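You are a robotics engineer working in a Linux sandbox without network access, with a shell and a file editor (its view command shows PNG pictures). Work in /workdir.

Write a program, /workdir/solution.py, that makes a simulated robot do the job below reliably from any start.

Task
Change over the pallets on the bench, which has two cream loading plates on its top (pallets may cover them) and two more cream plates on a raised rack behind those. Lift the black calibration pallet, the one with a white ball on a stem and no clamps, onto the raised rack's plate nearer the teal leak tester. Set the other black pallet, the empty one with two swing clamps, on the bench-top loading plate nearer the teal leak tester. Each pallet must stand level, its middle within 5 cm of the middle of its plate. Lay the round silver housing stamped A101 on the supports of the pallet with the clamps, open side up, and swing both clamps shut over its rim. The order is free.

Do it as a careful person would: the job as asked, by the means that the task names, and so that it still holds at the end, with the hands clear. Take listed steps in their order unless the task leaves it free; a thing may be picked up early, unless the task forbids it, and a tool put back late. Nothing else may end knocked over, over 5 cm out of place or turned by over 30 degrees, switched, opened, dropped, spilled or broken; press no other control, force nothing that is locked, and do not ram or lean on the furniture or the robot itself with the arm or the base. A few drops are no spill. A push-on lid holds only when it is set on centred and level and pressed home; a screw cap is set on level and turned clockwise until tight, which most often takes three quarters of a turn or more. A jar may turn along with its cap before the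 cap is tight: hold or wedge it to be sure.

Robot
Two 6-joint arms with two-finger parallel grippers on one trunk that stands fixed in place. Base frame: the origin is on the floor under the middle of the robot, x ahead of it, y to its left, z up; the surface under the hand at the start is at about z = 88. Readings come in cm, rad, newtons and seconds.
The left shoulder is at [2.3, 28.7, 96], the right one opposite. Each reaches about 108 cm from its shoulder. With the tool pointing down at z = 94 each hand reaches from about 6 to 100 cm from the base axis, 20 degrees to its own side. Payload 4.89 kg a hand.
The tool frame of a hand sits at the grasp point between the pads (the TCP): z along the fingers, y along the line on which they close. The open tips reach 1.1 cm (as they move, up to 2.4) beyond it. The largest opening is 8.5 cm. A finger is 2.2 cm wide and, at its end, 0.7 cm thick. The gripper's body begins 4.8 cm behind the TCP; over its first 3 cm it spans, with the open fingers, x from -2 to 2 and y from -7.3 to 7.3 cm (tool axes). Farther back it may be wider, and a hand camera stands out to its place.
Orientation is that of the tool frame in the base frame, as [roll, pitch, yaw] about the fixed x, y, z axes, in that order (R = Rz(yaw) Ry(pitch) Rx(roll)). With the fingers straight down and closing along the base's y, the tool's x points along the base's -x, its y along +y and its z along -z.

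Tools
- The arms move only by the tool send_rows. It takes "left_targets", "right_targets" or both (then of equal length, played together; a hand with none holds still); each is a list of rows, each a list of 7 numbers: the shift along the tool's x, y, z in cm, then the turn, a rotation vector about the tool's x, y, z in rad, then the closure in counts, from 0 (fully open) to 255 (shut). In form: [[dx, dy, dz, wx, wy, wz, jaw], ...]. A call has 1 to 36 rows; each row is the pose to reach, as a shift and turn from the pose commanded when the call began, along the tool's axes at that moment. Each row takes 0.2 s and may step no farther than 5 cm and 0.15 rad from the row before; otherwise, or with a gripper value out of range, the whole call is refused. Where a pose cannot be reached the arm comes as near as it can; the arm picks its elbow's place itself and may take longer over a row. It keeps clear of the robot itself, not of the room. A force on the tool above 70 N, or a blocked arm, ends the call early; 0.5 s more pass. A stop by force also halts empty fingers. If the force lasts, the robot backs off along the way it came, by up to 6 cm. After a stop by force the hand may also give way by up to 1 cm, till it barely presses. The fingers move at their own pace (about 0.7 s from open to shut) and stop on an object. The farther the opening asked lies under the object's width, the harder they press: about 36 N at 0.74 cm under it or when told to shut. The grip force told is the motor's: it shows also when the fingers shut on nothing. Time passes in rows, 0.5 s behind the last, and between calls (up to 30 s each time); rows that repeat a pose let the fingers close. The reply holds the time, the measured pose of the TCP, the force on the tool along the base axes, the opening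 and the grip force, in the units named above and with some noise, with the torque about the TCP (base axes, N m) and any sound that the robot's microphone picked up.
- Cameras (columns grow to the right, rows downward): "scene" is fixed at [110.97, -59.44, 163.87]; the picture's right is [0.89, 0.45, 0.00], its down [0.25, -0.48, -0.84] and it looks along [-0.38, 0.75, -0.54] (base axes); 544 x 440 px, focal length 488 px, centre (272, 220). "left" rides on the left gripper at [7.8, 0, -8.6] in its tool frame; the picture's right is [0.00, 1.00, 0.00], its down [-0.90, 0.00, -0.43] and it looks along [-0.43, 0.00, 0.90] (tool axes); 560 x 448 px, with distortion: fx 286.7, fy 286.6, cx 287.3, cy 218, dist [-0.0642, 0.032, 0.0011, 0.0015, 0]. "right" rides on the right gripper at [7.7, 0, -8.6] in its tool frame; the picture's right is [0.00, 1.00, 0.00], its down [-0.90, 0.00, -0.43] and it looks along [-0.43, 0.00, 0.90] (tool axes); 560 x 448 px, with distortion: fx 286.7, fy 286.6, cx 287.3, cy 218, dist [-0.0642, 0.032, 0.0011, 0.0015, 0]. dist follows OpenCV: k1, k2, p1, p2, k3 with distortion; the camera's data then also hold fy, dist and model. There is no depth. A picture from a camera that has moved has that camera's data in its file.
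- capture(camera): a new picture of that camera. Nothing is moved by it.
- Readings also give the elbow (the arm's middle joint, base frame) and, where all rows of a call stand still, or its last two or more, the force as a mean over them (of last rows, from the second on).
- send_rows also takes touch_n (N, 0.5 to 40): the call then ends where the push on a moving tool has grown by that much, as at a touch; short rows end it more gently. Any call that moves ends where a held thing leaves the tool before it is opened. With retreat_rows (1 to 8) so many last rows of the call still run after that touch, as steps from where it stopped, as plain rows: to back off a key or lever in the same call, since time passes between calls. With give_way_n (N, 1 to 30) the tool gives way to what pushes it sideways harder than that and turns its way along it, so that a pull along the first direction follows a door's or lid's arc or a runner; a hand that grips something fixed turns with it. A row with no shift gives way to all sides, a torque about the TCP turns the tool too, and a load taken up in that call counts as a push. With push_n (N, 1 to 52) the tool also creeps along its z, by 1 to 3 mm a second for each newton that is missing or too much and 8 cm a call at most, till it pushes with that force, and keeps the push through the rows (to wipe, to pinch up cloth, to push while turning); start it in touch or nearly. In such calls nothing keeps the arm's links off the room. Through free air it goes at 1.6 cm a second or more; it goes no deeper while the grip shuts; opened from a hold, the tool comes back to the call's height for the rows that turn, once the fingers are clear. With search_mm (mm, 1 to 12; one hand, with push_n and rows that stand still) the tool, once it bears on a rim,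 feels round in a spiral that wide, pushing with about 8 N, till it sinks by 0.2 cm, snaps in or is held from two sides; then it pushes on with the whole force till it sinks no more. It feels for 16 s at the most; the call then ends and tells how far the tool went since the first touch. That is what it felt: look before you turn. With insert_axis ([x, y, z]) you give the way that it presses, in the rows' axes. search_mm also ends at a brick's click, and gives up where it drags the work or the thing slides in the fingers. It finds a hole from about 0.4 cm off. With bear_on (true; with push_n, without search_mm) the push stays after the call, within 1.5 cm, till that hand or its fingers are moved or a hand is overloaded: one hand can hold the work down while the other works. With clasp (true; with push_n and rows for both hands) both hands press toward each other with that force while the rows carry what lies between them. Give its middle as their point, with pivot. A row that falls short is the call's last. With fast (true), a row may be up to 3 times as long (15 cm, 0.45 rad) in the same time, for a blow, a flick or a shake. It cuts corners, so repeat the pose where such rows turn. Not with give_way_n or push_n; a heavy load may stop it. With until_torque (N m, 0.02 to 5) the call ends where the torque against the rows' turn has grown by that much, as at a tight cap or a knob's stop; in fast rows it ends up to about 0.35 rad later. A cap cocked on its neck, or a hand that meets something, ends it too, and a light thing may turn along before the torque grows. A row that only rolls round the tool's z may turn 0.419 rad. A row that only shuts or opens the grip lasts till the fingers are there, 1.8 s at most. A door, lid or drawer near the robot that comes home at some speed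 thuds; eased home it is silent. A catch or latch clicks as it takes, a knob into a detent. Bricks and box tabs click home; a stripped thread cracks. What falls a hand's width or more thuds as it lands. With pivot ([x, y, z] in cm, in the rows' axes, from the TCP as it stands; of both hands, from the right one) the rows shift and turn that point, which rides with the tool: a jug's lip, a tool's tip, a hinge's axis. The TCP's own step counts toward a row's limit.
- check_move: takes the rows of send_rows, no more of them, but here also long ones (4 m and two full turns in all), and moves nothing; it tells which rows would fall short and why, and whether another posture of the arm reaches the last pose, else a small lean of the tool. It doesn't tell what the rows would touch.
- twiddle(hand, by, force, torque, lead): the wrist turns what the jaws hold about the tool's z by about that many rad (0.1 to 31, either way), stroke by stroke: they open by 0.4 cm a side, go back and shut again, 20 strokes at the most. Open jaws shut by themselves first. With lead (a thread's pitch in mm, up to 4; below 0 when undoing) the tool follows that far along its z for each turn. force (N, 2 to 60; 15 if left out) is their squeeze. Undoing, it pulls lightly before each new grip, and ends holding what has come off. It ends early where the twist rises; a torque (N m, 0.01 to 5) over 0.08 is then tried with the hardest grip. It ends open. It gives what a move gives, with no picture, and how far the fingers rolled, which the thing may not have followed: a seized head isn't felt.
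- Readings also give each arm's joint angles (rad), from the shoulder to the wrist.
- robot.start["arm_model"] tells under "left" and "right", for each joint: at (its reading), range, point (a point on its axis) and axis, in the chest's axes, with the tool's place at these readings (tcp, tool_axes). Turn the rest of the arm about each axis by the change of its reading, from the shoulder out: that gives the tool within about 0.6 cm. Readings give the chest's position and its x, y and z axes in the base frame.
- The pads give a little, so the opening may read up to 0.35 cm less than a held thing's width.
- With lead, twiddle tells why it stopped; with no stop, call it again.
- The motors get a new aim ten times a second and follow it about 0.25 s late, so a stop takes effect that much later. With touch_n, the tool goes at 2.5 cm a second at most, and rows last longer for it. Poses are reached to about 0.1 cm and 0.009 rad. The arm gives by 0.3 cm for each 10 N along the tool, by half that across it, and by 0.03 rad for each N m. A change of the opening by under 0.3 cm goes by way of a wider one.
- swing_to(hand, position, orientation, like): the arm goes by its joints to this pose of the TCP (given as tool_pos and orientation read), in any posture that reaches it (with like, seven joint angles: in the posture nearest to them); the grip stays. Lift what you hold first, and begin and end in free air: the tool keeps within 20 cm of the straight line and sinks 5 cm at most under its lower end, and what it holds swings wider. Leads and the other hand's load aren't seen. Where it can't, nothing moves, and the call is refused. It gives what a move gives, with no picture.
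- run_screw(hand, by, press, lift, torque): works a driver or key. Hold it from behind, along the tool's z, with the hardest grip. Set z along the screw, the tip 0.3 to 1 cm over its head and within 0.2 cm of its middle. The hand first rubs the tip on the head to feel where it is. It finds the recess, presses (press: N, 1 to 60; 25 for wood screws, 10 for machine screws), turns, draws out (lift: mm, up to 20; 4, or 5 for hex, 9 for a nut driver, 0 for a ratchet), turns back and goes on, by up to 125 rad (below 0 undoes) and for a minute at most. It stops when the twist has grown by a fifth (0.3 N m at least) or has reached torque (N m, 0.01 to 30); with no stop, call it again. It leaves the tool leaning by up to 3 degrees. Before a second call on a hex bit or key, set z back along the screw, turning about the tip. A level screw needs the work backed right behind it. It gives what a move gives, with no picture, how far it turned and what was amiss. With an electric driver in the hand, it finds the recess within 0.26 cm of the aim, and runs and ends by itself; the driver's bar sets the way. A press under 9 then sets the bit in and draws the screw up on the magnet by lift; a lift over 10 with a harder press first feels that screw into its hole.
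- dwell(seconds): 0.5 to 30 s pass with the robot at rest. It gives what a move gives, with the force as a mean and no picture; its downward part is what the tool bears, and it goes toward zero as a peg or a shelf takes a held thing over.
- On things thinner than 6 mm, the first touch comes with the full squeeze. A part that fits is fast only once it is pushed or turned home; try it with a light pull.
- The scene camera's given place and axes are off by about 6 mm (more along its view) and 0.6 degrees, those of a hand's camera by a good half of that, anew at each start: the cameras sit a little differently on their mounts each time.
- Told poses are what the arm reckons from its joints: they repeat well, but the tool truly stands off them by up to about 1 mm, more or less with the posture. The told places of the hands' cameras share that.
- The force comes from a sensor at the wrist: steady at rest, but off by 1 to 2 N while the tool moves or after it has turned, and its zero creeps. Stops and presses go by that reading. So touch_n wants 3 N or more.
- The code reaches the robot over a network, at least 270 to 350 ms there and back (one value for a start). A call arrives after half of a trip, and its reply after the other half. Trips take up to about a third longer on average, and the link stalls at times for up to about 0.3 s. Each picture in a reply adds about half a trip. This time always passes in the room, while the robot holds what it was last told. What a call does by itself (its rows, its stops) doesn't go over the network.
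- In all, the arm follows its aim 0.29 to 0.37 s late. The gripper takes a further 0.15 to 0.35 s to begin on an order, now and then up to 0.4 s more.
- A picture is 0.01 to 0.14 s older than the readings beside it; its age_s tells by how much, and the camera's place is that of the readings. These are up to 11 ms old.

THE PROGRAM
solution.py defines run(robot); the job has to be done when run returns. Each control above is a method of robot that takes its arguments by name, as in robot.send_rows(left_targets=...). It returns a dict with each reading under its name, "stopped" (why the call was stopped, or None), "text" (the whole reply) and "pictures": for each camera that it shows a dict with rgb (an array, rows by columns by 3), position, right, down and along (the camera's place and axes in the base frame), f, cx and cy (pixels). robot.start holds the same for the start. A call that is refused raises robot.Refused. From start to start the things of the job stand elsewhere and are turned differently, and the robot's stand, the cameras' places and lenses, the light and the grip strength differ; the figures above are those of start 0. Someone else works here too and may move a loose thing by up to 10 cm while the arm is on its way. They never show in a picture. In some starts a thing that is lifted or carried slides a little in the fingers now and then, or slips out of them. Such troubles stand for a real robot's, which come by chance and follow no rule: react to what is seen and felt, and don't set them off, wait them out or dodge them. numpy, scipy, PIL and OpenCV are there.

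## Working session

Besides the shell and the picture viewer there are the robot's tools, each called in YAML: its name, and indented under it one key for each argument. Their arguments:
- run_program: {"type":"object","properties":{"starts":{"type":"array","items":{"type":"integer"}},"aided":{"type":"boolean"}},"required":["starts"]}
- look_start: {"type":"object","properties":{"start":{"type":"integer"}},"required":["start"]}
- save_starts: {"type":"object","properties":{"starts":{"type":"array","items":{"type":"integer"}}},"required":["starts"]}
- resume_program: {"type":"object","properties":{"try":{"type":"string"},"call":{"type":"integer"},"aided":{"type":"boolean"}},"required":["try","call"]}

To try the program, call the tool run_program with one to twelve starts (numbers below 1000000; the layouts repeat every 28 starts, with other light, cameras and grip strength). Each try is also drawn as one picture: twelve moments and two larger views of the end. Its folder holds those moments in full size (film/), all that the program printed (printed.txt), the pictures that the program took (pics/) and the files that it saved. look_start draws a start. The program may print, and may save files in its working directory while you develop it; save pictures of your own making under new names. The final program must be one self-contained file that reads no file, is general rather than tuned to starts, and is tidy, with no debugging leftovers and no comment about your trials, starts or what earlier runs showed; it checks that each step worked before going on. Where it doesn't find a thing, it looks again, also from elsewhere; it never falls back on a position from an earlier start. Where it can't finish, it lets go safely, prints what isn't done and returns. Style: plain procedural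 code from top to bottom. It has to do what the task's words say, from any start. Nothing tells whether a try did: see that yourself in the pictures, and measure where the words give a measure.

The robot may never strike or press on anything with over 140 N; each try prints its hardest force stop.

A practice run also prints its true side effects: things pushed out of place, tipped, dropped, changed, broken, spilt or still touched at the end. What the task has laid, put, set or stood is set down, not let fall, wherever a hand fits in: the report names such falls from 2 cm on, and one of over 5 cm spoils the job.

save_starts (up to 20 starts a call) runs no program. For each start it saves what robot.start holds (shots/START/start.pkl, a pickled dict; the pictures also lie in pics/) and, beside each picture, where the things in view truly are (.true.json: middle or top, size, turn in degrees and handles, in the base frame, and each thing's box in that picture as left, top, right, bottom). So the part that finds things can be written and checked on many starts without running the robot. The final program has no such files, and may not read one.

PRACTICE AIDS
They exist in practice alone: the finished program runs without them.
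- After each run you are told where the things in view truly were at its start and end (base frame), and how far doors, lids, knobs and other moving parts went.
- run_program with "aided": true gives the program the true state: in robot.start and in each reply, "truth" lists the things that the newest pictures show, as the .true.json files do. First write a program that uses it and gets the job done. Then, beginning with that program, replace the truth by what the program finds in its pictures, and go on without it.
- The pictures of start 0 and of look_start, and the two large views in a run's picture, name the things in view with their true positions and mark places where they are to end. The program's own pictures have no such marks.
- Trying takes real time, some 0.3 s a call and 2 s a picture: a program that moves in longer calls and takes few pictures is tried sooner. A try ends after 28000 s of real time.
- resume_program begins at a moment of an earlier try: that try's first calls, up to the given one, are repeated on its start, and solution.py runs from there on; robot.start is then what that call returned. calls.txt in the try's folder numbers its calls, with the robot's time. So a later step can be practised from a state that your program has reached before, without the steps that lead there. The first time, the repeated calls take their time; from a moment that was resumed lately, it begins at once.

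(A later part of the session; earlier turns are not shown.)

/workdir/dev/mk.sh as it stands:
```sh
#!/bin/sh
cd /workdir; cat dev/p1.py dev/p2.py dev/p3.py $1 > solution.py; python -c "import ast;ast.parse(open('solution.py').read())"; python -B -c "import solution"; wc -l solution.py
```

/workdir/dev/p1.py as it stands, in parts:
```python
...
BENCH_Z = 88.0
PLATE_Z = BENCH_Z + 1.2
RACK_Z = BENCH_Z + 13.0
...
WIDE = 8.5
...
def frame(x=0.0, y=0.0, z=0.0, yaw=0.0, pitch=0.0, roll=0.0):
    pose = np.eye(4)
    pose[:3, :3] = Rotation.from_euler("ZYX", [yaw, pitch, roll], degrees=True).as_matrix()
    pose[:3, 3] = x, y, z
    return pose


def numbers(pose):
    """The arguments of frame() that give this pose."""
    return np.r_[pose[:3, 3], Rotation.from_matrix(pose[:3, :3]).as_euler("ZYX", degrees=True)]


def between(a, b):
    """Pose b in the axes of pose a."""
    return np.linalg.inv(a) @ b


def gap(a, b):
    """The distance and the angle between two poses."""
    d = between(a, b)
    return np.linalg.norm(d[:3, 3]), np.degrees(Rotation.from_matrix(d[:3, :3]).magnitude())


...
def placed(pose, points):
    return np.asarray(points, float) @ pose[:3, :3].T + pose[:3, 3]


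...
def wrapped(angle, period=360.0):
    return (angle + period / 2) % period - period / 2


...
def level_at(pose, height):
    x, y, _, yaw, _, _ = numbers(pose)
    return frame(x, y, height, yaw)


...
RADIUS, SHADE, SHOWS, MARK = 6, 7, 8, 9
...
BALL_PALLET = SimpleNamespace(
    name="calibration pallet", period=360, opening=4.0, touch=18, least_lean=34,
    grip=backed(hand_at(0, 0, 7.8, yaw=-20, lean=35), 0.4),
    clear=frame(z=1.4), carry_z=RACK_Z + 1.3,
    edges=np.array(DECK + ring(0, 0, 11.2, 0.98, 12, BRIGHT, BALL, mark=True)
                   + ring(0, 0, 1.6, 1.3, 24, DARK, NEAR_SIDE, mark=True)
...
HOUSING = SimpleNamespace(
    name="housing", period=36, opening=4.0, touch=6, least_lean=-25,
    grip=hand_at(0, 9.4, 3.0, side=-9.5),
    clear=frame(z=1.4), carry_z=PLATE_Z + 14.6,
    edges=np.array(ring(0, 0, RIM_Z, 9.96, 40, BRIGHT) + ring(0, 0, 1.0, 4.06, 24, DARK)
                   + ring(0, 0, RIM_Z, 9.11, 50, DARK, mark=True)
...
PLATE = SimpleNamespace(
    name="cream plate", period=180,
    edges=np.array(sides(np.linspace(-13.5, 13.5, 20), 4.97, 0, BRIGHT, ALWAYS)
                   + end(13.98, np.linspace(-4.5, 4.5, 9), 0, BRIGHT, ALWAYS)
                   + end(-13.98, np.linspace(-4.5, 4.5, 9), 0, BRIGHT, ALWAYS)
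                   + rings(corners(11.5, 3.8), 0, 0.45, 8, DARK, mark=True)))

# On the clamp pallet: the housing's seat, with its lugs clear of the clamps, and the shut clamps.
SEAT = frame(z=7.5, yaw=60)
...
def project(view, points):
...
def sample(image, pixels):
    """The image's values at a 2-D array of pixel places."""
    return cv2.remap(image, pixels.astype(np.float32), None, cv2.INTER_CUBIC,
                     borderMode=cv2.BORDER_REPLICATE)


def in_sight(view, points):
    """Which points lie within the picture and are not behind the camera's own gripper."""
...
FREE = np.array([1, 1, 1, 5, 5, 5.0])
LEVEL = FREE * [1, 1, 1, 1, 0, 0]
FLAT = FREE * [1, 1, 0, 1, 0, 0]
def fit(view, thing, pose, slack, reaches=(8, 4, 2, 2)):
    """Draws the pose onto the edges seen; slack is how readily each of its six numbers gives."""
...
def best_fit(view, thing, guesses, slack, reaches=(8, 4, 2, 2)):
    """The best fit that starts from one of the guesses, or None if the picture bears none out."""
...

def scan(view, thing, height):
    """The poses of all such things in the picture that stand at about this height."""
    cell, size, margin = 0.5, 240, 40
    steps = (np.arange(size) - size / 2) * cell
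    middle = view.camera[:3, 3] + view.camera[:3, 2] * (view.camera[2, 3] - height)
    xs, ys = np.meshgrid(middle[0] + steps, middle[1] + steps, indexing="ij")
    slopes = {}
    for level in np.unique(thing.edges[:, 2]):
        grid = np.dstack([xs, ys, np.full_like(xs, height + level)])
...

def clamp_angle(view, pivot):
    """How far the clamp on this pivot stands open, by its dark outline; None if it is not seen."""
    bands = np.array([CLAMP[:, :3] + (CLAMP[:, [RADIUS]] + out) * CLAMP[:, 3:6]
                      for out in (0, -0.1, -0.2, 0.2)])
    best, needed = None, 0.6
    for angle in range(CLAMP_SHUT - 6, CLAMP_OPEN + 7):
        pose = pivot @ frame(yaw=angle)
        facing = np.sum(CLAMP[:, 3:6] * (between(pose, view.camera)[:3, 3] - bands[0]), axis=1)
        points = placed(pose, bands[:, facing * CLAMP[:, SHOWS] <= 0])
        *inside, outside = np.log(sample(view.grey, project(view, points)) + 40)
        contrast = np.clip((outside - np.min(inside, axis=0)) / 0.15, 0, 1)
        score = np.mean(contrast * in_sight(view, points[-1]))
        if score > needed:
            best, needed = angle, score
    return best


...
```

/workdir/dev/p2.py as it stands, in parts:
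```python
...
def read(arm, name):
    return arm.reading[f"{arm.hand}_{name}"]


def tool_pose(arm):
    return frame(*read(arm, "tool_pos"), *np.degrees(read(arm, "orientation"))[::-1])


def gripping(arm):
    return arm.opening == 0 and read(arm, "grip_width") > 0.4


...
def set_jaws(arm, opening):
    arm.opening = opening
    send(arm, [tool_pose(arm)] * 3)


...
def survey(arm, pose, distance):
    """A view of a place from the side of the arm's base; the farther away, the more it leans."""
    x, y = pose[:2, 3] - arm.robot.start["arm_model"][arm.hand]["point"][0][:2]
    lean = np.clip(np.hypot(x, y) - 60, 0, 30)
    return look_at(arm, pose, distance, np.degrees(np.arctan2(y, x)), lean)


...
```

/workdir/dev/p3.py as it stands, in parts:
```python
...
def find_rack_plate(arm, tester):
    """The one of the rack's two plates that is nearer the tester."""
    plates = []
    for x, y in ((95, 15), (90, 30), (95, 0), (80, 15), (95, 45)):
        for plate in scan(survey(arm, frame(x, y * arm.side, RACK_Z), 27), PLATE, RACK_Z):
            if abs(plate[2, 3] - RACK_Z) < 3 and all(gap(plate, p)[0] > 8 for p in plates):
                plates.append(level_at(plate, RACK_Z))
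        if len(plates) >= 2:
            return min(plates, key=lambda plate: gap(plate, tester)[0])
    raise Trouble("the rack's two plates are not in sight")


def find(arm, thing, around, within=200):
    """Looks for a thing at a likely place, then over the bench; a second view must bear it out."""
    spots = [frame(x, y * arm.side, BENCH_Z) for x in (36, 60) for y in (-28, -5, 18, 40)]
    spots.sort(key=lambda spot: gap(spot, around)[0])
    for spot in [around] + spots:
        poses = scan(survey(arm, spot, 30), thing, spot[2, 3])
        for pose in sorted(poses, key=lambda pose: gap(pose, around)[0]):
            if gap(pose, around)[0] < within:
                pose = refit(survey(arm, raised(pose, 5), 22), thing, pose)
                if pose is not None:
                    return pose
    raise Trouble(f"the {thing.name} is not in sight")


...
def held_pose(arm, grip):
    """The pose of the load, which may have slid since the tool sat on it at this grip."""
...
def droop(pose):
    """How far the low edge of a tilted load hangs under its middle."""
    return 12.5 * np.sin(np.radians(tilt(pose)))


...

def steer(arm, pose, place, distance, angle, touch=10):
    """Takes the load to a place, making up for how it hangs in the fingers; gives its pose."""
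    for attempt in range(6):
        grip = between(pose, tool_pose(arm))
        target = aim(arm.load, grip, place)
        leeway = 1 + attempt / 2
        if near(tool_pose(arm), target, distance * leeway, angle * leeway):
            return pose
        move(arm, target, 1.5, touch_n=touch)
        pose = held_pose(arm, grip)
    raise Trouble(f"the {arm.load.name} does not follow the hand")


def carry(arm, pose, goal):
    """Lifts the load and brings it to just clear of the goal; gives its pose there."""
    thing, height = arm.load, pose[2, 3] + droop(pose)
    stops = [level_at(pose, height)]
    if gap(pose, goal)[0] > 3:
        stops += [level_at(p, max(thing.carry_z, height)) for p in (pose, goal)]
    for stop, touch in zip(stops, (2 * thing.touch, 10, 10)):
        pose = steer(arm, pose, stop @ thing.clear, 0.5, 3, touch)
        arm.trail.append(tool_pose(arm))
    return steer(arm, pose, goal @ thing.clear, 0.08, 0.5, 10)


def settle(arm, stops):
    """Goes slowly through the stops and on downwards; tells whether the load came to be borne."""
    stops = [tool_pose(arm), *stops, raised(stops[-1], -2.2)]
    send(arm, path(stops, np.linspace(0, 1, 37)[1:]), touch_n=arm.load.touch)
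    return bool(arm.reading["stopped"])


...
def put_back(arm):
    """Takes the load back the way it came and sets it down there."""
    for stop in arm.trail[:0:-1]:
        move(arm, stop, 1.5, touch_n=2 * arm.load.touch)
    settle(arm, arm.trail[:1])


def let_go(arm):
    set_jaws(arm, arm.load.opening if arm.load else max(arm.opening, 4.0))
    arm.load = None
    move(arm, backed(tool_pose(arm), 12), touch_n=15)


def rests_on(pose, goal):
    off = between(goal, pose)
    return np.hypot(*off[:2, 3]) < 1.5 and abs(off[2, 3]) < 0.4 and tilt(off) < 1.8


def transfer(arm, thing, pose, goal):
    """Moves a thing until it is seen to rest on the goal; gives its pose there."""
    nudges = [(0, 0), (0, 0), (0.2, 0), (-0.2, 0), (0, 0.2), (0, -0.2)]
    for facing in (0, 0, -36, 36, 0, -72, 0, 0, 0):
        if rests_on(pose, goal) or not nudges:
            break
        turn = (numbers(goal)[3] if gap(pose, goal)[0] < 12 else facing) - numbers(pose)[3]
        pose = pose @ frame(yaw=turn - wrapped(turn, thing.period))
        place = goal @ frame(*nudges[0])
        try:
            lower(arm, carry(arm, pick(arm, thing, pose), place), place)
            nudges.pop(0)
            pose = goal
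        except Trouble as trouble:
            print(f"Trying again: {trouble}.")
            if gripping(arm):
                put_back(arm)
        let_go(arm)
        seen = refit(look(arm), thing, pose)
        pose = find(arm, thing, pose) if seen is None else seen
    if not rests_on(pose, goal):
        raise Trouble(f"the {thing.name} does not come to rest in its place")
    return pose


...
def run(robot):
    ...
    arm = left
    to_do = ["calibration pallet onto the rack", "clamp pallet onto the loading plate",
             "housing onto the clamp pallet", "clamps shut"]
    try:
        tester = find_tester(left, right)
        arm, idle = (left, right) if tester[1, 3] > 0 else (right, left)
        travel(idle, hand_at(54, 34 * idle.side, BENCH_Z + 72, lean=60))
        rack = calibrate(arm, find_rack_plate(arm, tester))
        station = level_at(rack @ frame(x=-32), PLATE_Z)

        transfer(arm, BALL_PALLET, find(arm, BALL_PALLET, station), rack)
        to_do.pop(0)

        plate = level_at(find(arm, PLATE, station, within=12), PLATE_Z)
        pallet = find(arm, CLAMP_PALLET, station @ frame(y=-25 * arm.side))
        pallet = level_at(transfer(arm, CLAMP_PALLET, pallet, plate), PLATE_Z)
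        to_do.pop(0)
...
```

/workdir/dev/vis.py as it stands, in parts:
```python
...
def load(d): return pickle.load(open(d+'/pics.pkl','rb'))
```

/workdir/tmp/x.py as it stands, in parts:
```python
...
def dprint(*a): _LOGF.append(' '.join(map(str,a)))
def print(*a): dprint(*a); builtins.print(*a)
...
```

View /workdir/tmp/m.png

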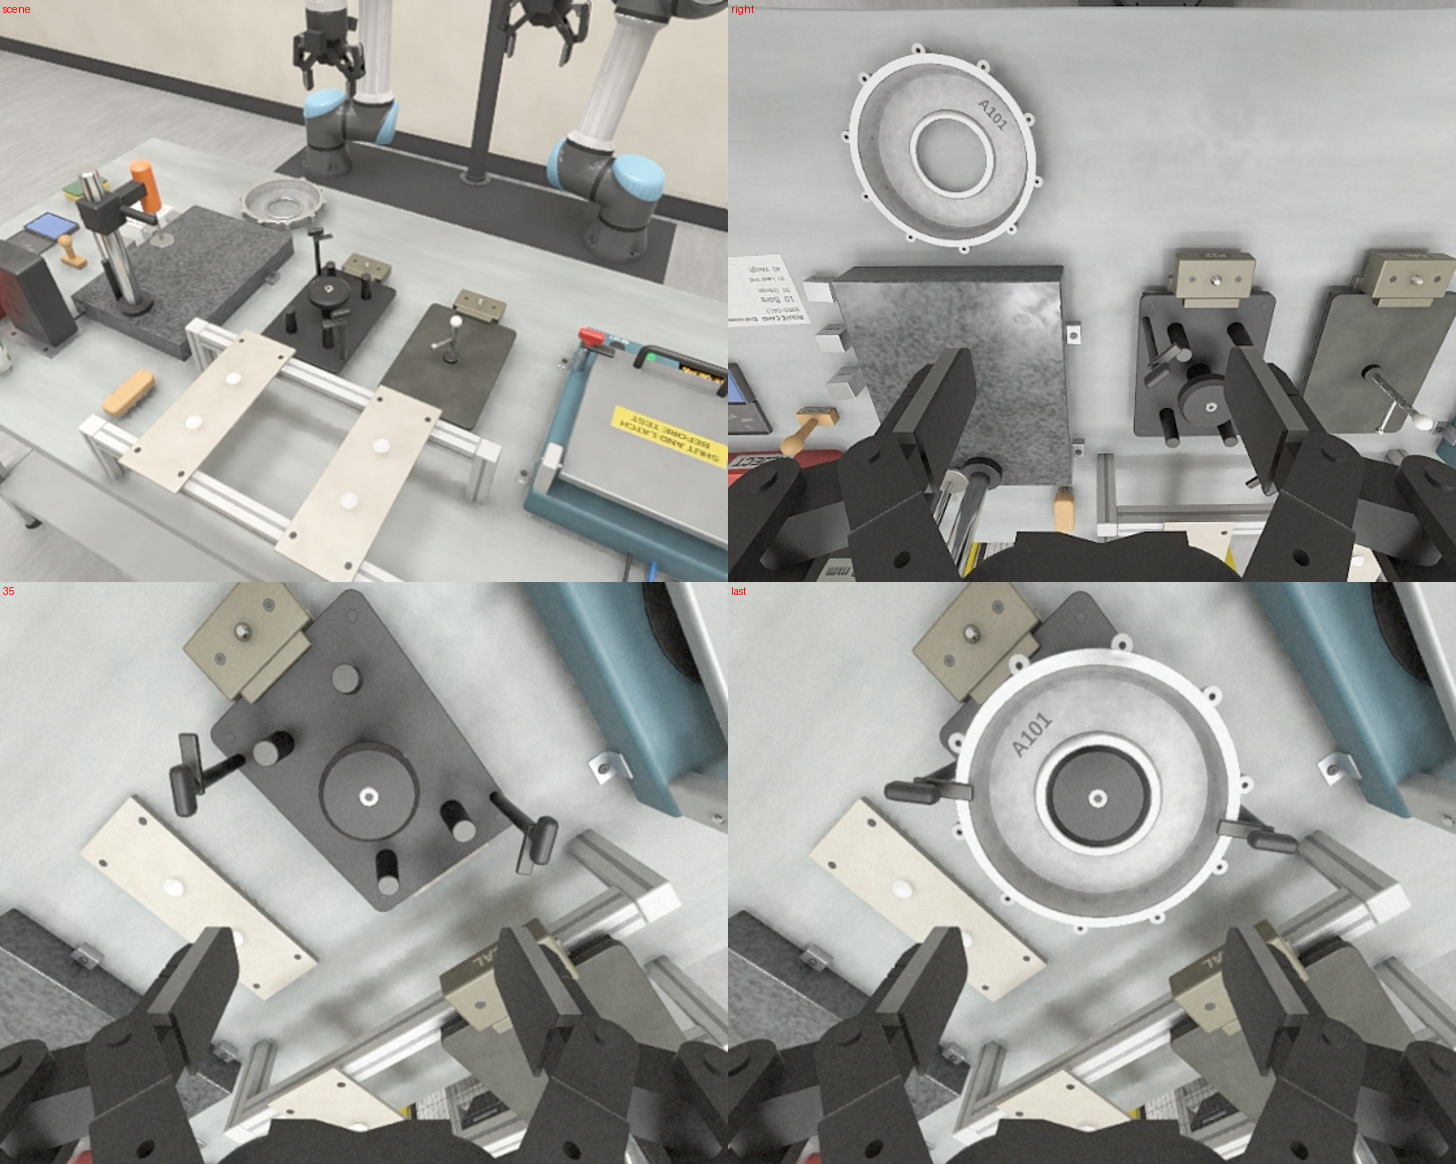

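```bash
cd /workdir && cp -r dev dev_v014 && python - <<'E'
s=open('dev/p1.py').read()
old=s[s.index("def scan("):s.index("def clamp_angle(")]
new='''def likely_poses(view, thing, plane):
    """The poses on a plane, around its origin, at which the picture looks most like the thing."""
    cell, size, margin = 0.5, 180, 40
    steps = (np.arange(size) - size / 2) * cell
    xs, ys = np.meshgrid(steps, steps, indexing="ij")
    slopes = {}
    for level in np.unique(thing.edges[:, 2]):
        grid = placed(plane, np.dstack([xs, ys, np.full_like(xs, level)]))
        flat = cv2.GaussianBlur(np.log(sample(view.grey, project(view, grid)) + 40), (0, 0), 0.7)
        slope = np.array(np.gradient(flat))
        slope *= in_sight(view, grid) / (np.hypot(*slope) + 0.03)
        slopes[level] = np.pad(slope, ((0, 0), (margin, margin), (margin, margin)))

    yaws = np.arange(-thing.period / 2, thing.period / 2, 4.5)
    scores = np.zeros((len(yaws), size, size), np.float32)
    points = thing.edges[:, :3] + thing.edges[:, [RADIUS]] * thing.edges[:, 3:6]
    for score, yaw in zip(scores, yaws):
        cells = np.rint(placed(frame(yaw=yaw), points)[:, :2] / cell).astype(int) + margin
        rising = placed(frame(yaw=yaw), thing.edges[:, 3:6] * thing.edges[:, [SHADE]])
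        for (i, j), (a, b, _), level in zip(cells, rising.tolist(), thing.edges[:, 2]):
            window = slopes[level][:, i:i + size, j:j + size]
            score += a * window[0] + b * window[1]

    likely = []
    for _ in range(6):
        k, i, j = np.unravel_index(scores.argmax(), scores.shape)
        likely.append((scores[k, i, j], plane @ frame(steps[i], steps[j], 0, yaws[k])))
        alike = np.abs(wrapped(yaws - yaws[k], thing.period)) < 25
        scores[alike, max(i - 5, 0):i + 6, max(j - 5, 0):j + 6] = -np.inf
    return likely


def scan(view, thing, planes):
    """The poses of all such things in the picture that lie about on one of the planes."""
    likely = [entry for plane in planes for entry in likely_poses(view, thing, plane)]
    poses = []
    for _, guess in sorted(likely, key=lambda entry: -entry[0])[:24]:
        guess = fit(view, thing, guess, FLAT, (8,))
        pose = best_fit(view, thing, [guess], LEVEL if thing is PLATE else FREE)
        if pose is not None and all(gap(pose, other)[0] > 8 for other in poses):
            poses.append(pose)
    return poses


def odd_planes(spot):
    """The planes on which a thing may lie there when it leans on something or rests on top of it."""
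    tips = [(0, 0)] + [(heading, lean) for lean in (20, 35, 50) for heading in range(0, 360, 30)]
    return [frame(*spot[:2, 3], BENCH_Z + 4, heading, lean) @ frame(z=offset)
            for heading, lean in tips for offset in range(-6, 10, 3)]


'''
s=s.replace(old,new).replace("carry_z=PLATE_Z + 14.6","carry_z=PLATE_Z + 9.6")
open('dev/p1.py','w').write(s)

s=open('dev/p3.py').read()
s=s.replace('''        for plate in scan(survey(arm, frame(x, y * arm.side, RACK_Z), 27), PLATE, RACK_Z):
''','''        spot = frame(x, y * arm.side, RACK_Z)
        for plate in scan(survey(arm, spot, 27), PLATE, [spot]):
''')
s=s.replace('''        poses = scan(survey(arm, spot, 30), thing, spot[2, 3])
''','''        view = survey(arm, spot, 30)
        poses = scan(view, thing, [spot])
        if not poses and thing is not PLATE and gap(spot, around)[0] < 20:
            poses = scan(view, thing, odd_planes(spot))
''')
old=s[s.index("def carry("):s.index("def settle(")]
new='''def route(arm, start, goal):
    """The level places over which the load goes from the start to the goal."""
    if gap(start, goal)[0] < 3:
        return [start]
    low, high = [start], [goal]
    if arm.load is BALL_PALLET and start[2, 3] < RACK_Z - 1:
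        # It rises in front of the rack, never under its beam.
        low.append(level_at(goal @ STATION, max(start[2, 3], PLATE_Z)))
    if arm.load is HOUSING:
        # It comes in low from the free side, through the gap between the clamps.
        pallet = goal @ np.linalg.inv(SEAT)
        x, y, _ = between(pallet, start)[:3, 3]
        beside, inside = np.multiply([(3.2, -23), (3.2, -7)], arm.side)
        lane = [(x, beside[1]), beside, inside]
        lane = [] if np.hypot(x, y) < 8 else lane[2:] if abs(x - inside[0]) < 3 else lane
        high = [pallet @ frame(*corner) @ SEAT for corner in lane] + high
    return low + [level_at(stop, max(arm.load.carry_z, start[2, 3])) for stop in low[-1:] + high]


def carry(arm, pose, goal):
    """Lifts the load and brings it to just clear of the goal; gives its pose there."""
    touch = 2 * arm.load.touch
    for stop in route(arm, level_at(pose, pose[2, 3] + droop(pose)), goal):
        pose = steer(arm, pose, stop @ arm.load.clear, 0.5, 3, touch)
        arm.trail.append(tool_pose(arm))
        touch = 10
    return steer(arm, pose, goal @ arm.load.clear, 0.08, 0.5, touch)


'''
s=s.replace(old,new).replace("distance, angle, touch=10):","distance, angle, touch):")
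s=s.replace("rack @ frame(x=-32)","rack @ STATION")
s=s.replace('''            if gripping(arm):
                put_back(arm)
        let_go(arm)''','''            if gripping(arm):
                put_back(arm)
            elif arm.load:
                pose = level_at(tool_pose(arm) @ np.linalg.inv(thing.grip), PLATE_Z)
        let_go(arm)''')
open('dev/p3.py','w').write(s)
s=open('dev/p1.py').read()
s=s.replace("# On the clamp pallet: the housing's seat","# From a plate of the rack to about the loading plate in front of it.\nSTATION = frame(x=-32.3)\n# On the clamp pallet: the housing's seat")
open('dev/p1.py','w').write(s)
E
cat > dev/e2.py <<'E'

DROPS=[(3.2,-21),(3.2,-18),(3.2,-15),(3.2,-12),(3.2,-9),(2.8,-6),(1.5,-3)]
_carry=carry
def carry(arm,pose,goal):
    if not DROPS: return _carry(arm,pose,goal)
    d=DROPS.pop(0); pallet=goal@np.linalg.inv(SEAT); touch=12
    stops=route(arm, level_at(pose, pose[2, 3] + droop(pose)), goal)
    keep=[s for i,s in enumerate(stops) if i<2 or between(pallet,s)[1,3]<d[1]]
    for stop in keep+[level_at(pallet@frame(*d)@SEAT,HOUSING.carry_z)]:
        pose=steer(arm,pose,stop@arm.load.clear,0.5,3,touch); arm.trail.append(tool_pose(arm)); touch=10
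    dprint('DROP',d); set_jaws(arm,2.2); arm.reading=arm.robot.dwell(seconds=1.5); set_jaws(arm,0)
    arm.reading=arm.robot.dwell(seconds=1)
    return _carry(arm,held_pose(arm,between(pose,tool_pose(arm))),goal)
def _run(robot):
    arm=SimpleNamespace(robot=robot, hand='left', side=1, reading=robot.start,opening=WIDE, mount=frame(*MOUNT), load=None, trail=[])
    pallet=frame(65.52,22.5,PLATE_Z,0.25)
    try:
        housing = find(arm, HOUSING, frame(38, -10 * arm.side, BENCH_Z))
        transfer(arm, HOUSING, housing, pallet @ SEAT)
    except Trouble as t: print('END',t)
E
grep mount runs/014_start8/log.txt; grep -B3 "scan housi" runs/014_start8/log.txt | cut -c1-100; grep -n " 1[89][0-9]\.[0-9] s" runs/014_start8/calls.txt
```

```text
   mount [ 0.24  0.67 -0.07 -0.47 -0.13  0.02] rack [ 97.85  22.51 101.     0.31   0.     0.  ]
   t327.7 [  56.58   14.49  103.33 -139.61   -0.29   -0.09] F[0.2, -0.2, -1.4] T[0.05, -0.01, 0.34] w1.24 g23.6 stopped in row 26 (left hand): the torque grew by the amount asked; the com
   pic34 clamp 95 [95.0, 95.0]
   pic34 clamp 92 [95.0, 95.0]
   t206.9 [ 37.58  -9.45 117.89 -58.48  -0.69   0.21] F[0.1, 0.1, -0.1] T[0.02, 0.0, -0.02] w8.51 g0
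   pic35 scan housi [32.4  -7.95 88.09 -3.6   0.18  0.33] s0.97 err [0.01 0.04 0.09] true [32.4, -8.
70:70 181.2 s send_rows
71:71 181.6 s capture
72:72 188.7 s send_rows
73:73 191.0 s send_rows
74:74 197.0 s send_rows
75:75 197.3 s capture
```

```bash
cd /workdir && sed -i 's/frame(\*MOUNT)/frame(0.24,0.67,-0.07,-0.47,-0.13,0.02)/' dev/e2.py && cat dev/harness.py dev/e2.py > tmp/x.py; dev/mk.sh tmp/x.py
```

```text
856 solution.py
```

resume_program:
  try: "014_start8"
  call: 75
  aided: true

```text
start 8: the program ran to its end; ended at 501 s after 113 calls; force stops 0; side effects: rack housing was dropped, not set down; cast housing was let fall 10 cm into its place; picture: runs/015_start8/film.png
truly, at the start (base frame, cm): calibration pallet middle [62.9, 22.5, 95.3], turned -90.0 degrees; left buffer slot top [97.8, 22.5, 101.0], turned -90.0 degrees; fixture pallet middle [62.8, -2.5, 94.7], turned -90.0 degrees; left loading station top [65.5, 22.5, 89.2], turned -90.0 degrees; cast housing middle [32.4, -8.0, 89.7], turned 176.0 degrees; seat of pallet twenty-two top [65.5, -2.5, 96.7], turned -90.0 degrees; left swing clamp of pallet twenty-two middle [74.7, 5.2, 101.6], turned to 95.0 degrees (shut 0.0, open 95.0); right swing clamp of pallet twenty-two middle [56.3, -10.2, 101.6], turned to 95.0 degrees (shut 0.0, open 95.0); lid latch middle [60.0, 43.8, 101.2], turned to 0.0 degrees (shut 0.0, open 95.0); tester reset button middle [52.2, 48.0, 94.4], slid to -0.0 (shut 0.0, open 0.3)
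truly, at the end (base frame, cm): calibration pallet middle [95.2, 22.5, 107.1], turned -90.0 degrees; left buffer slot top [97.8, 22.5, 101.0], turned -90.0 degrees; fixture pallet middle [62.9, 22.5, 94.7], turned -90.0 degrees; left loading station top [65.5, 22.5, 89.2], turned -90.0 degrees; cast housing middle [68.9, 2.6, 91.0], turned -10.0 degrees; seat of pallet twenty-two top [65.5, 22.5, 96.7], turned -90.0 degrees; left swing clamp of pallet twenty-two middle [74.7, 30.2, 101.6], turned to 95.0 degrees (shut 0.0, open 95.0); right swing clamp of pallet twenty-two middle [56.3, 14.8, 101.6], turned to 95.0 degrees (shut 0.0, open 95.0); lid latch middle [60.0, 43.8, 101.2], turned to 0.0 degrees (shut 0.0, open 95.0); leak tester lid middle [70.9, 57.0, 98.9], turned to -0.0 degrees (shut 0.0, open 100.0)
truly, parts that move: left swing clamp of pallet twenty-two turns from 0 (shut) to 95 (open) degrees: 95 at the start, 95 to 95 on the way, 95 at the end; right swing clamp of pallet twenty-two turns from 0 (shut) to 95 (open) degrees: 95 at the start, 95 to 95 on the way, 95 at the end; lid latch turns from 0 (shut) to 95 (open) degrees: 0 at the start, 0 to 0 on the way, 0 at the end; tester reset button slides from 0 (shut) to 3 (open) mm: -0 at the start, -0 to -0 on the way, -0 at the end; leak tester lid turns from 0 (shut) to 100 (open) degrees: -0 at the start, -0 to -0 on the way, -0 at the end; leak test button slides from 0 (shut) to 3 (open) mm: -0 at the start, -0 to -0 on the way, -0 at the end; probe carriage slides from 0 (shut) to 90 (open) mm: 0 at the start, 0 to 0 on the way, 0 at the end; probe plunger slides from 0 (shut) to 60 (open) mm: -0 at the start, -0 to -0 on the way, -0 at the end
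Trying again: the housing is not between the fingers.
Trying again: the fingers did not get round the housing.
   t364.0 [ 60.61   9.21 103.15  60.02  -0.52 -10.12] F[-0.3, -0.7, 0.4] T[0.11, -0.03, 0.03] w2.21 g0.0  heard: thud
Trying again: the housing is not between the fingers.
Trying again: the fingers did not get round the housing.
Trying again: the fingers did not get round the housing.
Trying again: the fingers did not get round the housing.
Trying again: the fingers did not get round the housing.
Trying again: the fingers did not get round the housing.
Trying again: the fingers did not get round the housing.
END the housing does not come to rest in its place
```

```bash
cd /workdir && cat > dev/lg <<'E'
#!/bin/sh
sed 's/ T\[[^]]*\]//; s/err \[[^]]*\]//; s/stopped in row \([0-9]*\) (left hand): the/STOP\1/; s/  */ /g; s/\(\.[0-9]\)[0-9]\([] ]\)/\1\2/g' | cut -c1-130
E
chmod +x dev/lg; dev/lg < runs/015_start8/log.txt | sed -n '14,85p'
```

```text
 t229.3 [33.1 1.5 92.5 -3.3 -0.5 -9.3] F[0.4, -0.3, -5.7] w1.0 g23.5 
 pic6 fit housi [32.6 -7.9 89.3 -2.5 0.1 1.1] s0.8 true [32.6, -8.0, 91.1] 177.0 1
 t236.9 [ 33.0 1.5 103.1 -4.2 -0.6 -10.5] F[-0.3, 0.4, -5.9] w1.0 g23.9 
 pic7 fit housi [ 32.5 -7.8 100.2 -3.4 -0.3 0.0] s0.8 true [32.4, -8.0, 101.9] 176.0 1
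 t249.3 [ 24.2 4.0 103.2 58.9 -0.4 -10.7] F[-0.2, 0.7, -6.5] w1.0 g24.1 
 pic8 fit housi [ 32.4 -0.7 100.2 59.7 0.0 0.0] s0.8 true [32.5, -0.8, 101.9] -121.0 1
 t268.7 [ 60.5 4.3 103.1 59.3 -0.2 -10.5] F[0.3, 0.4, -5.5] w1.0 g23.9 
 pic9 fit housi [ 68.7 -0.4 100.1 60.0 0.2 -0.0] s0.9 true [68.8, -0.5, 101.8] -120.0 0
 t272.5 [ 60.5 6.2 103.1 59.3 -0.5 -10.6] F[0.6, -0.7, -4.9] w1.0 g24.1 
 pic10 fit housi [ 68.8 1.4 100.1 60.0 0.0 0.0] s0.9 true [68.8, 1.4, 101.9] -120.0 1
DROP (3.2, -21)
 t275.6 [ 60.5 6.2 103.2 59.3 -0.5 -10.6] F[-0.3, -0.4, 0.8] w2.2 g0.1 
 t280.1 [ 60.5 6.2 103.2 59.3 -0.5 -10.6] F[0.1, -0.3, 0.6] w0.0 g19.7 
Trying again: the housing is not between the fingers.
 t284.2 [ 60.5 6.2 103.2 59.3 -0.5 -10.6] F[0.4, -0.1, 1.0] w4.0 g0.1 
 t290.3 [ 58.6 7.1 115.0 59.3 -0.5 -10.6] F[0.0, 0.0, -0.6] w4.0 g0.1 
 pic11 fit housi [68.9 2.4 89.4 59.2 7.1 -4.3] s0.9 true [69.0, 2.6, 91.0] -121.0 8
 t296.3 [ 71.3 15.6 109.0 -12.1 -1.6 -17.5] F[-0.4, -0.5, -1.0] w4.0 g0.1 
 t298.3 [ 71.4 15.6 102.4 -12.1 -2.1 -17.5] F[0.1, -0.6, -0.6] w4.0 g0.1 
 pic12 fit housi [ 69.0 2.3 89.4 -12.3 -1.6 -8.1] s0.9 true [69.0, 2.6, 91.0] -121.0 8
 t302.9 [ 71.2 13.4 96.0 -12.1 -1.6 -17.3] F[-0.2, 0.4, 0.6] w4.0 g0.1 STOP5 force on the tool changed by as much as w
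Trying again: the fingers did not get round the housing.
 t304.6 [ 71.2 13.4 96.1 -12.1 -1.6 -17.6] F[0.1, 0.8, 0.3] w4.0 g0.1 
 t310.6 [ 71.6 17.0 107.5 -12.1 -1.6 -17.6] F[-0.3, -0.9, -0.6] w4.0 g0.0 
 pic13 fit housi [ 69.0 2.4 89.4 -12.3 -1.6 -8.1 ] s0.9 true [69.0, 2.6, 91.0] -121.0 8
 t312.8 [ 71.7 17.0 109. -12.1 -1.6 -17.6] F[-0.4, -0.4, -0.9] w4.0 g0.0 
 t316.4 [ 77.5 11.9 109.0 -48.3 -6.1 -15.2] F[-0.7, 0.6, -0.6] w4.0 g0.1 
 t318.5 [ 77.6 12.0 102.9 -48.3 -6.1 -15.2] F[-0.2, -0.3, -0.3] w4.0 g0.0 
 pic14 fit housi [ 69.0 2.3 89.4 -48.1 -5.9 -5.4] s0.8 true [69.0, 2.6, 91.0] -121.0 8
 t324.0 [ 76.5 10.0 95.3 -47.9 -5.9 -14.8] F[0.2, 0.6, -0.3] w4.0 g0.0 
 pic15 fit housi [ 69.0 2.3 89.3 -48.1 -6.0 -5.4] s0.8 true [69.0, 2.6, 91.0] -121.0 8
 t328.1 [ 76.0 8.9 91.3 -47.9 -5.9 -14.8] F[-0.2, -0.2, 0.2] w4.0 g0.1 
 pic16 fit housi [ 69.0 2.3 89.3 -48.3 -5.5 -4.9] s0.9 true [69.0, 2.6, 91.0] -121.0 8
 t330.9 [ 76.0 8.9 91.3 -48.2 -5.9 -14.7 ] F[-0.8, 0.5, 0.3] w0.9 g23.8 
 pic17 fit housi [ 69.0 2.3 89.3 -47.8 -5.6 -4.9] s0.8 true [68.9, 2.5, 91.0] -121.0 8
 t335.9 [ 76.0 8.6 95.2 -48.2 -0.4 -9.8] F[-0.4, -0.3, -5.2] w0.9 g24.3 
 pic18 fit housi [ 69.0 2.2 92.3 -47.6 -0.0 0.3] s0.8 true [69.0, 2.3, 94.0] -120.0 1
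 t342.1 [ 76.1 8.6 103.0 -48.2 -0.1 -10.4 ] F[0.5, -0.2, -6.0] w0.9 g24.0 
 pic19 fit housi [ 69.2 2.3 100.1 -47.6 0.4 -0.1] s0.8 true [69.1, 2.3, 101.9] -120.0 1
 t361.4 [ 60.5 9.2 103.1 60.0 -0.5 -10.1] F[-0.3, -0.1, -5.0] w1.0 g23.7 
 pic20 fit housi [ 68.8 4.5 100.1 60.5 -0.2 0.2] s0.9 true [68.9, 4.5, 101.9] -12.0 1
DROP (3.2, -18)
 t364.0 [ 60.6 9.2 103.1 60.0 -0.5 -10.1] F[-0.3, -0.7, 0.4] w2.2 g0.0 heard: thud
 t368.4 [ 60.6 9.2 103.1 60.0 -0.5 -10.1] F[-0.3, -0.5, 0.0] w0.0 g19.6 
Trying again: the housing is not between the fingers.
 t372.7 [ 60.6 9.2 103.1 60.0 -0.5 -10.1] F[0.2, -0.4, 0.1] w4.0 g0.0 
 t378.8 [ 58.6 10.1 114.9 60.0 -0.5 -10.1] F[0.5, -0.7, -0.7] w4.0 g0.2 
 pic21 fit housi [68.9 2.4 89.4 62.0 7.4 -3.9] s0.9 true [68.9, 2.6, 91.0] -10.0 8
 t383.2 [ 63.9 14.7 109.0 25.9 3.7 -17.1] F[-0.3, 0.3, -0.2] w4.0 g0.1 
 t385.2 [ 63.8 14.6 102.6 25.9 3.7 -17.1] F[-0.4, 0.8, 0.1] w4.0 g0.0 
 pic22 fit housi [68.9 2.4 89.4 26.0 3.8 -7.4] s0.9 true [68.9, 2.6, 91.0] -10.0 8
 t390.2 [ 64.4 12.4 94.9 25.9 3.7 -17.1] F[0.0, -0.1, -0.2] w4.0 g0.0 
 pic23 fit housi [68.9 2.4 89.3 25.9 3.8 -7.4] s0.9 true [68.9, 2.6, 91.0] -10.0 8
 t392.6 [ 64.5 12.0 93.9 26.1 3.7 -16.8] F[-0.1, 0.1, 1.5] w4.0 g0.4 STOP2 force on the tool changed by as much as w
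Trying again: the fingers did not get round the housing.
 t394.3 [ 64.5 12.0 93.9 26.1 3.7 -16.9] F[0.2, 0.2, 0.7] w4.0 g0.1 
 t400.4 [ 63.6 15.5 105.4 25.9 3.7 -16.9] F[-0.1, -0.2, -0.5] w4.0 g0.1 
 pic24 fit housi [68.9 2.4 89.3 26.1 3.7 -7.5] s0.9 true [68.9, 2.6, 91.0] -10.0 8
 t402.8 [ 63.6 15.5 108.9 25.9 3.7 -16.9] F[0.0, -0.3, -0.8] w4.0 g0.0 
 t406.5 [ 70.8 15.7 108.9 -9.3 -0.9 -18.0] F[-0.1, 0.0, -0.7] w4.0 g0.0 
 t408.5 [ 70.8 15.7 102.4 -9.3 -1.4 -17.5] F[0.6, -0.5, -0.1] w4.0 g0.1 
 pic25 fit housi [68.9 2.4 89.3 -9.6 -1.2 -8.2 ] s0.9 true [68.9, 2.6, 91.0] -10.0 8
 t413.1 [ 70.7 13.5 96.0 -9.8 -1.4 -17.3] F[-1.7, 0.6, 2.1] w4.0 g0.0 STOP5 force on the tool changed by as much as w
Trying again: the fingers did not get round the housing.
 t414.7 [ 70.7 13.6 96.0 -9.8 -1.4 -17.5] F[-0.6, 0.3, 1.0] w4.0 g0.0 
 t420.8 [ 71.0 17.2 107.4 -9.8 -1.4 -17.5] F[0.5, -0.6, -0.5] w4.0 g0.0 
 pic26 fit housi [68.9 2.4 89.4 -9.6 -1.2 -8.1] s0.9 true [68.9, 2.6, 91.0] -10.0 8
 t422.9 [ 71.0 17.2 108.9 -9.8 -1.4 -17.5] F[0.7, -0.2, -1.1] w4.0 g0.1 
 t428.1 [ 79.6 6.7 108.9 -78.4 -8.2 -11.0] F[-0.3, 0.7, -1.0] w4.0 g0.0 
 t430.1 [ 80.1 6.2 103.8 -81.6 -7.7 -10.6] F[-0.1, -0.3, -0.7] w4.0 g0.1 
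 pic27 fit housi [ 68.9 2.3 89.3 -81.6 -7.9 -1.2] s0.8 true [68.9, 2.6, 91.0] -10.0 8
 t434.9 [ 79.3 5.1 98.4 -81.6 -7.7 -10.5] F[-3.1, -0.8, 0.5] w3.9 g0.1 STOP4 force on the tool changed by as much as w
```

```bash
cd /workdir && python - <<'E'
s=open('dev/p3.py').read()
old=s[s.index("    for facing in (0, 0, -36"):s.index("        place = goal @ frame(*nudges[0])")]
new='''    for veer in (0, 0, 36, 0, -36, 0, 36, 72, -36, 0):
        if rests_on(pose, goal) or not nudges:
            break
        pose = facing_free_side(arm, thing, pose, goal, veer)
'''
s=s.replace(old,new)
s=s.replace('''def transfer(''','''def facing_free_side(arm, thing, pose, goal, veer):
    """Of the poses in which a thing looks the same, one whose grip is clear of the clamps."""
    distance = gap(pose, goal)[0]
    facing = numbers(goal)[3] if distance < 8 else veer + (90 * arm.side if distance < 32 else 0)
    turn = facing - numbers(pose)[3]
    return pose @ frame(yaw=turn - wrapped(turn, thing.period))


def transfer(''')
open('dev/p3.py','w').write(s)
E
sed -i 's/^DROPS=.*/DROPS=[(3.2,-16),(3.2,-14),(3.2,-12),(3.2,-10),(3.2,-8),(2.8,-6),(1.5,-3)]/' dev/e2.py; cat dev/harness.py dev/e2.py > tmp/x.py; dev/mk.sh tmp/x.py
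```

```text
863 solution.py
```

resume_program:
  try: "014_start8"
  call: 75
  aided: true

```text
start 8: the program ran to its end; ended at 684 s after 181 calls; force stops 0; side effects: rack housing was dropped, not set down; cast housing was let fall 8 cm into its place; picture: runs/016_start8/film.png
truly, at the start (base frame, cm): calibration pallet middle [62.9, 22.5, 95.3], turned -90.0 degrees; left buffer slot top [97.8, 22.5, 101.0], turned -90.0 degrees; fixture pallet middle [62.8, -2.5, 94.7], turned -90.0 degrees; left loading station top [65.5, 22.5, 89.2], turned -90.0 degrees; cast housing middle [32.4, -8.0, 89.7], turned 176.0 degrees; seat of pallet twenty-two top [65.5, -2.5, 96.7], turned -90.0 degrees; left swing clamp of pallet twenty-two middle [74.7, 5.2, 101.6], turned to 95.0 degrees (shut 0.0, open 95.0); right swing clamp of pallet twenty-two middle [56.3, -10.2, 101.6], turned to 95.0 degrees (shut 0.0, open 95.0); lid latch middle [60.0, 43.8, 101.2], turned to 0.0 degrees (shut 0.0, open 95.0); tester reset button middle [52.2, 48.0, 94.4], slid to -0.0 (shut 0.0, open 0.3)
truly, at the end (base frame, cm): calibration pallet middle [95.2, 22.5, 107.1], turned -90.0 degrees; left buffer slot top [97.8, 22.5, 101.0], turned -90.0 degrees; fixture pallet middle [62.9, 22.5, 94.7], turned -90.0 degrees; left loading station top [65.5, 22.5, 89.2], turned -90.0 degrees; cast housing middle [69.7, 7.8, 92.0], turned -130.0 degrees; seat of pallet twenty-two top [65.5, 22.5, 96.7], turned -90.0 degrees; left swing clamp of pallet twenty-two middle [74.7, 30.2, 101.6], turned to 95.0 degrees (shut 0.0, open 95.0); right swing clamp of pallet twenty-two middle [56.4, 14.8, 101.6], turned to 88.7 degrees (shut 0.0, open 95.0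); lid latch middle [60.0, 43.8, 101.2], turned to 0.0 degrees (shut 0.0, open 95.0)
truly, parts that move: left swing clamp of pallet twenty-two turns from 0 (shut) to 95 (open) degrees: 95 at the start, 95 to 95 on the way, 95 at the end; right swing clamp of pallet twenty-two turns from 0 (shut) to 95 (open) degrees: 95 at the start, 87 to 95 on the way, 88.7 at the end; lid latch turns from 0 (shut) to 95 (open) degrees: 0 at the start, 0 to 0 on the way, 0 at the end; tester reset button slides from 0 (shut) to 3 (open) mm: -0 at the start, -0 to -0 on the way, -0 at the end; leak tester lid turns from 0 (shut) to 100 (open) degrees: -0 at the start, -0 to -0 on the way, -0 at the end; probe plunger slides from 0 (shut) to 60 (open) mm: -0 at the start, -0 to -0 on the way, -0 at the end; probe carriage slides from 0 (shut) to 90 (open) mm: 0 at the start, 0 to 0 on the way, 0 at the end; leak test button slides from 0 (shut) to 3 (open) mm: -0 at the start, -0 to -0 on the way, -0 at the end
Trying again: the housing is not seen in the hand as it was gripped.
Trying again: the housing is not between the fingers.
Trying again: the housing is not between the fingers.
Trying again: the housing is not between the fingers.
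Trying again: the fingers did not get round the housing.
Trying again: the housing is not seen in the hand as it was gripped.
Trying again: the housing is not seen in the hand as it was gripped.
Trying again: the fingers did not get round the housing.
Trying again: the fingers did not get round the housing.
Trying again: the housing is not seen in the hand as it was gripped.
END the housing does not come to rest in its place
```

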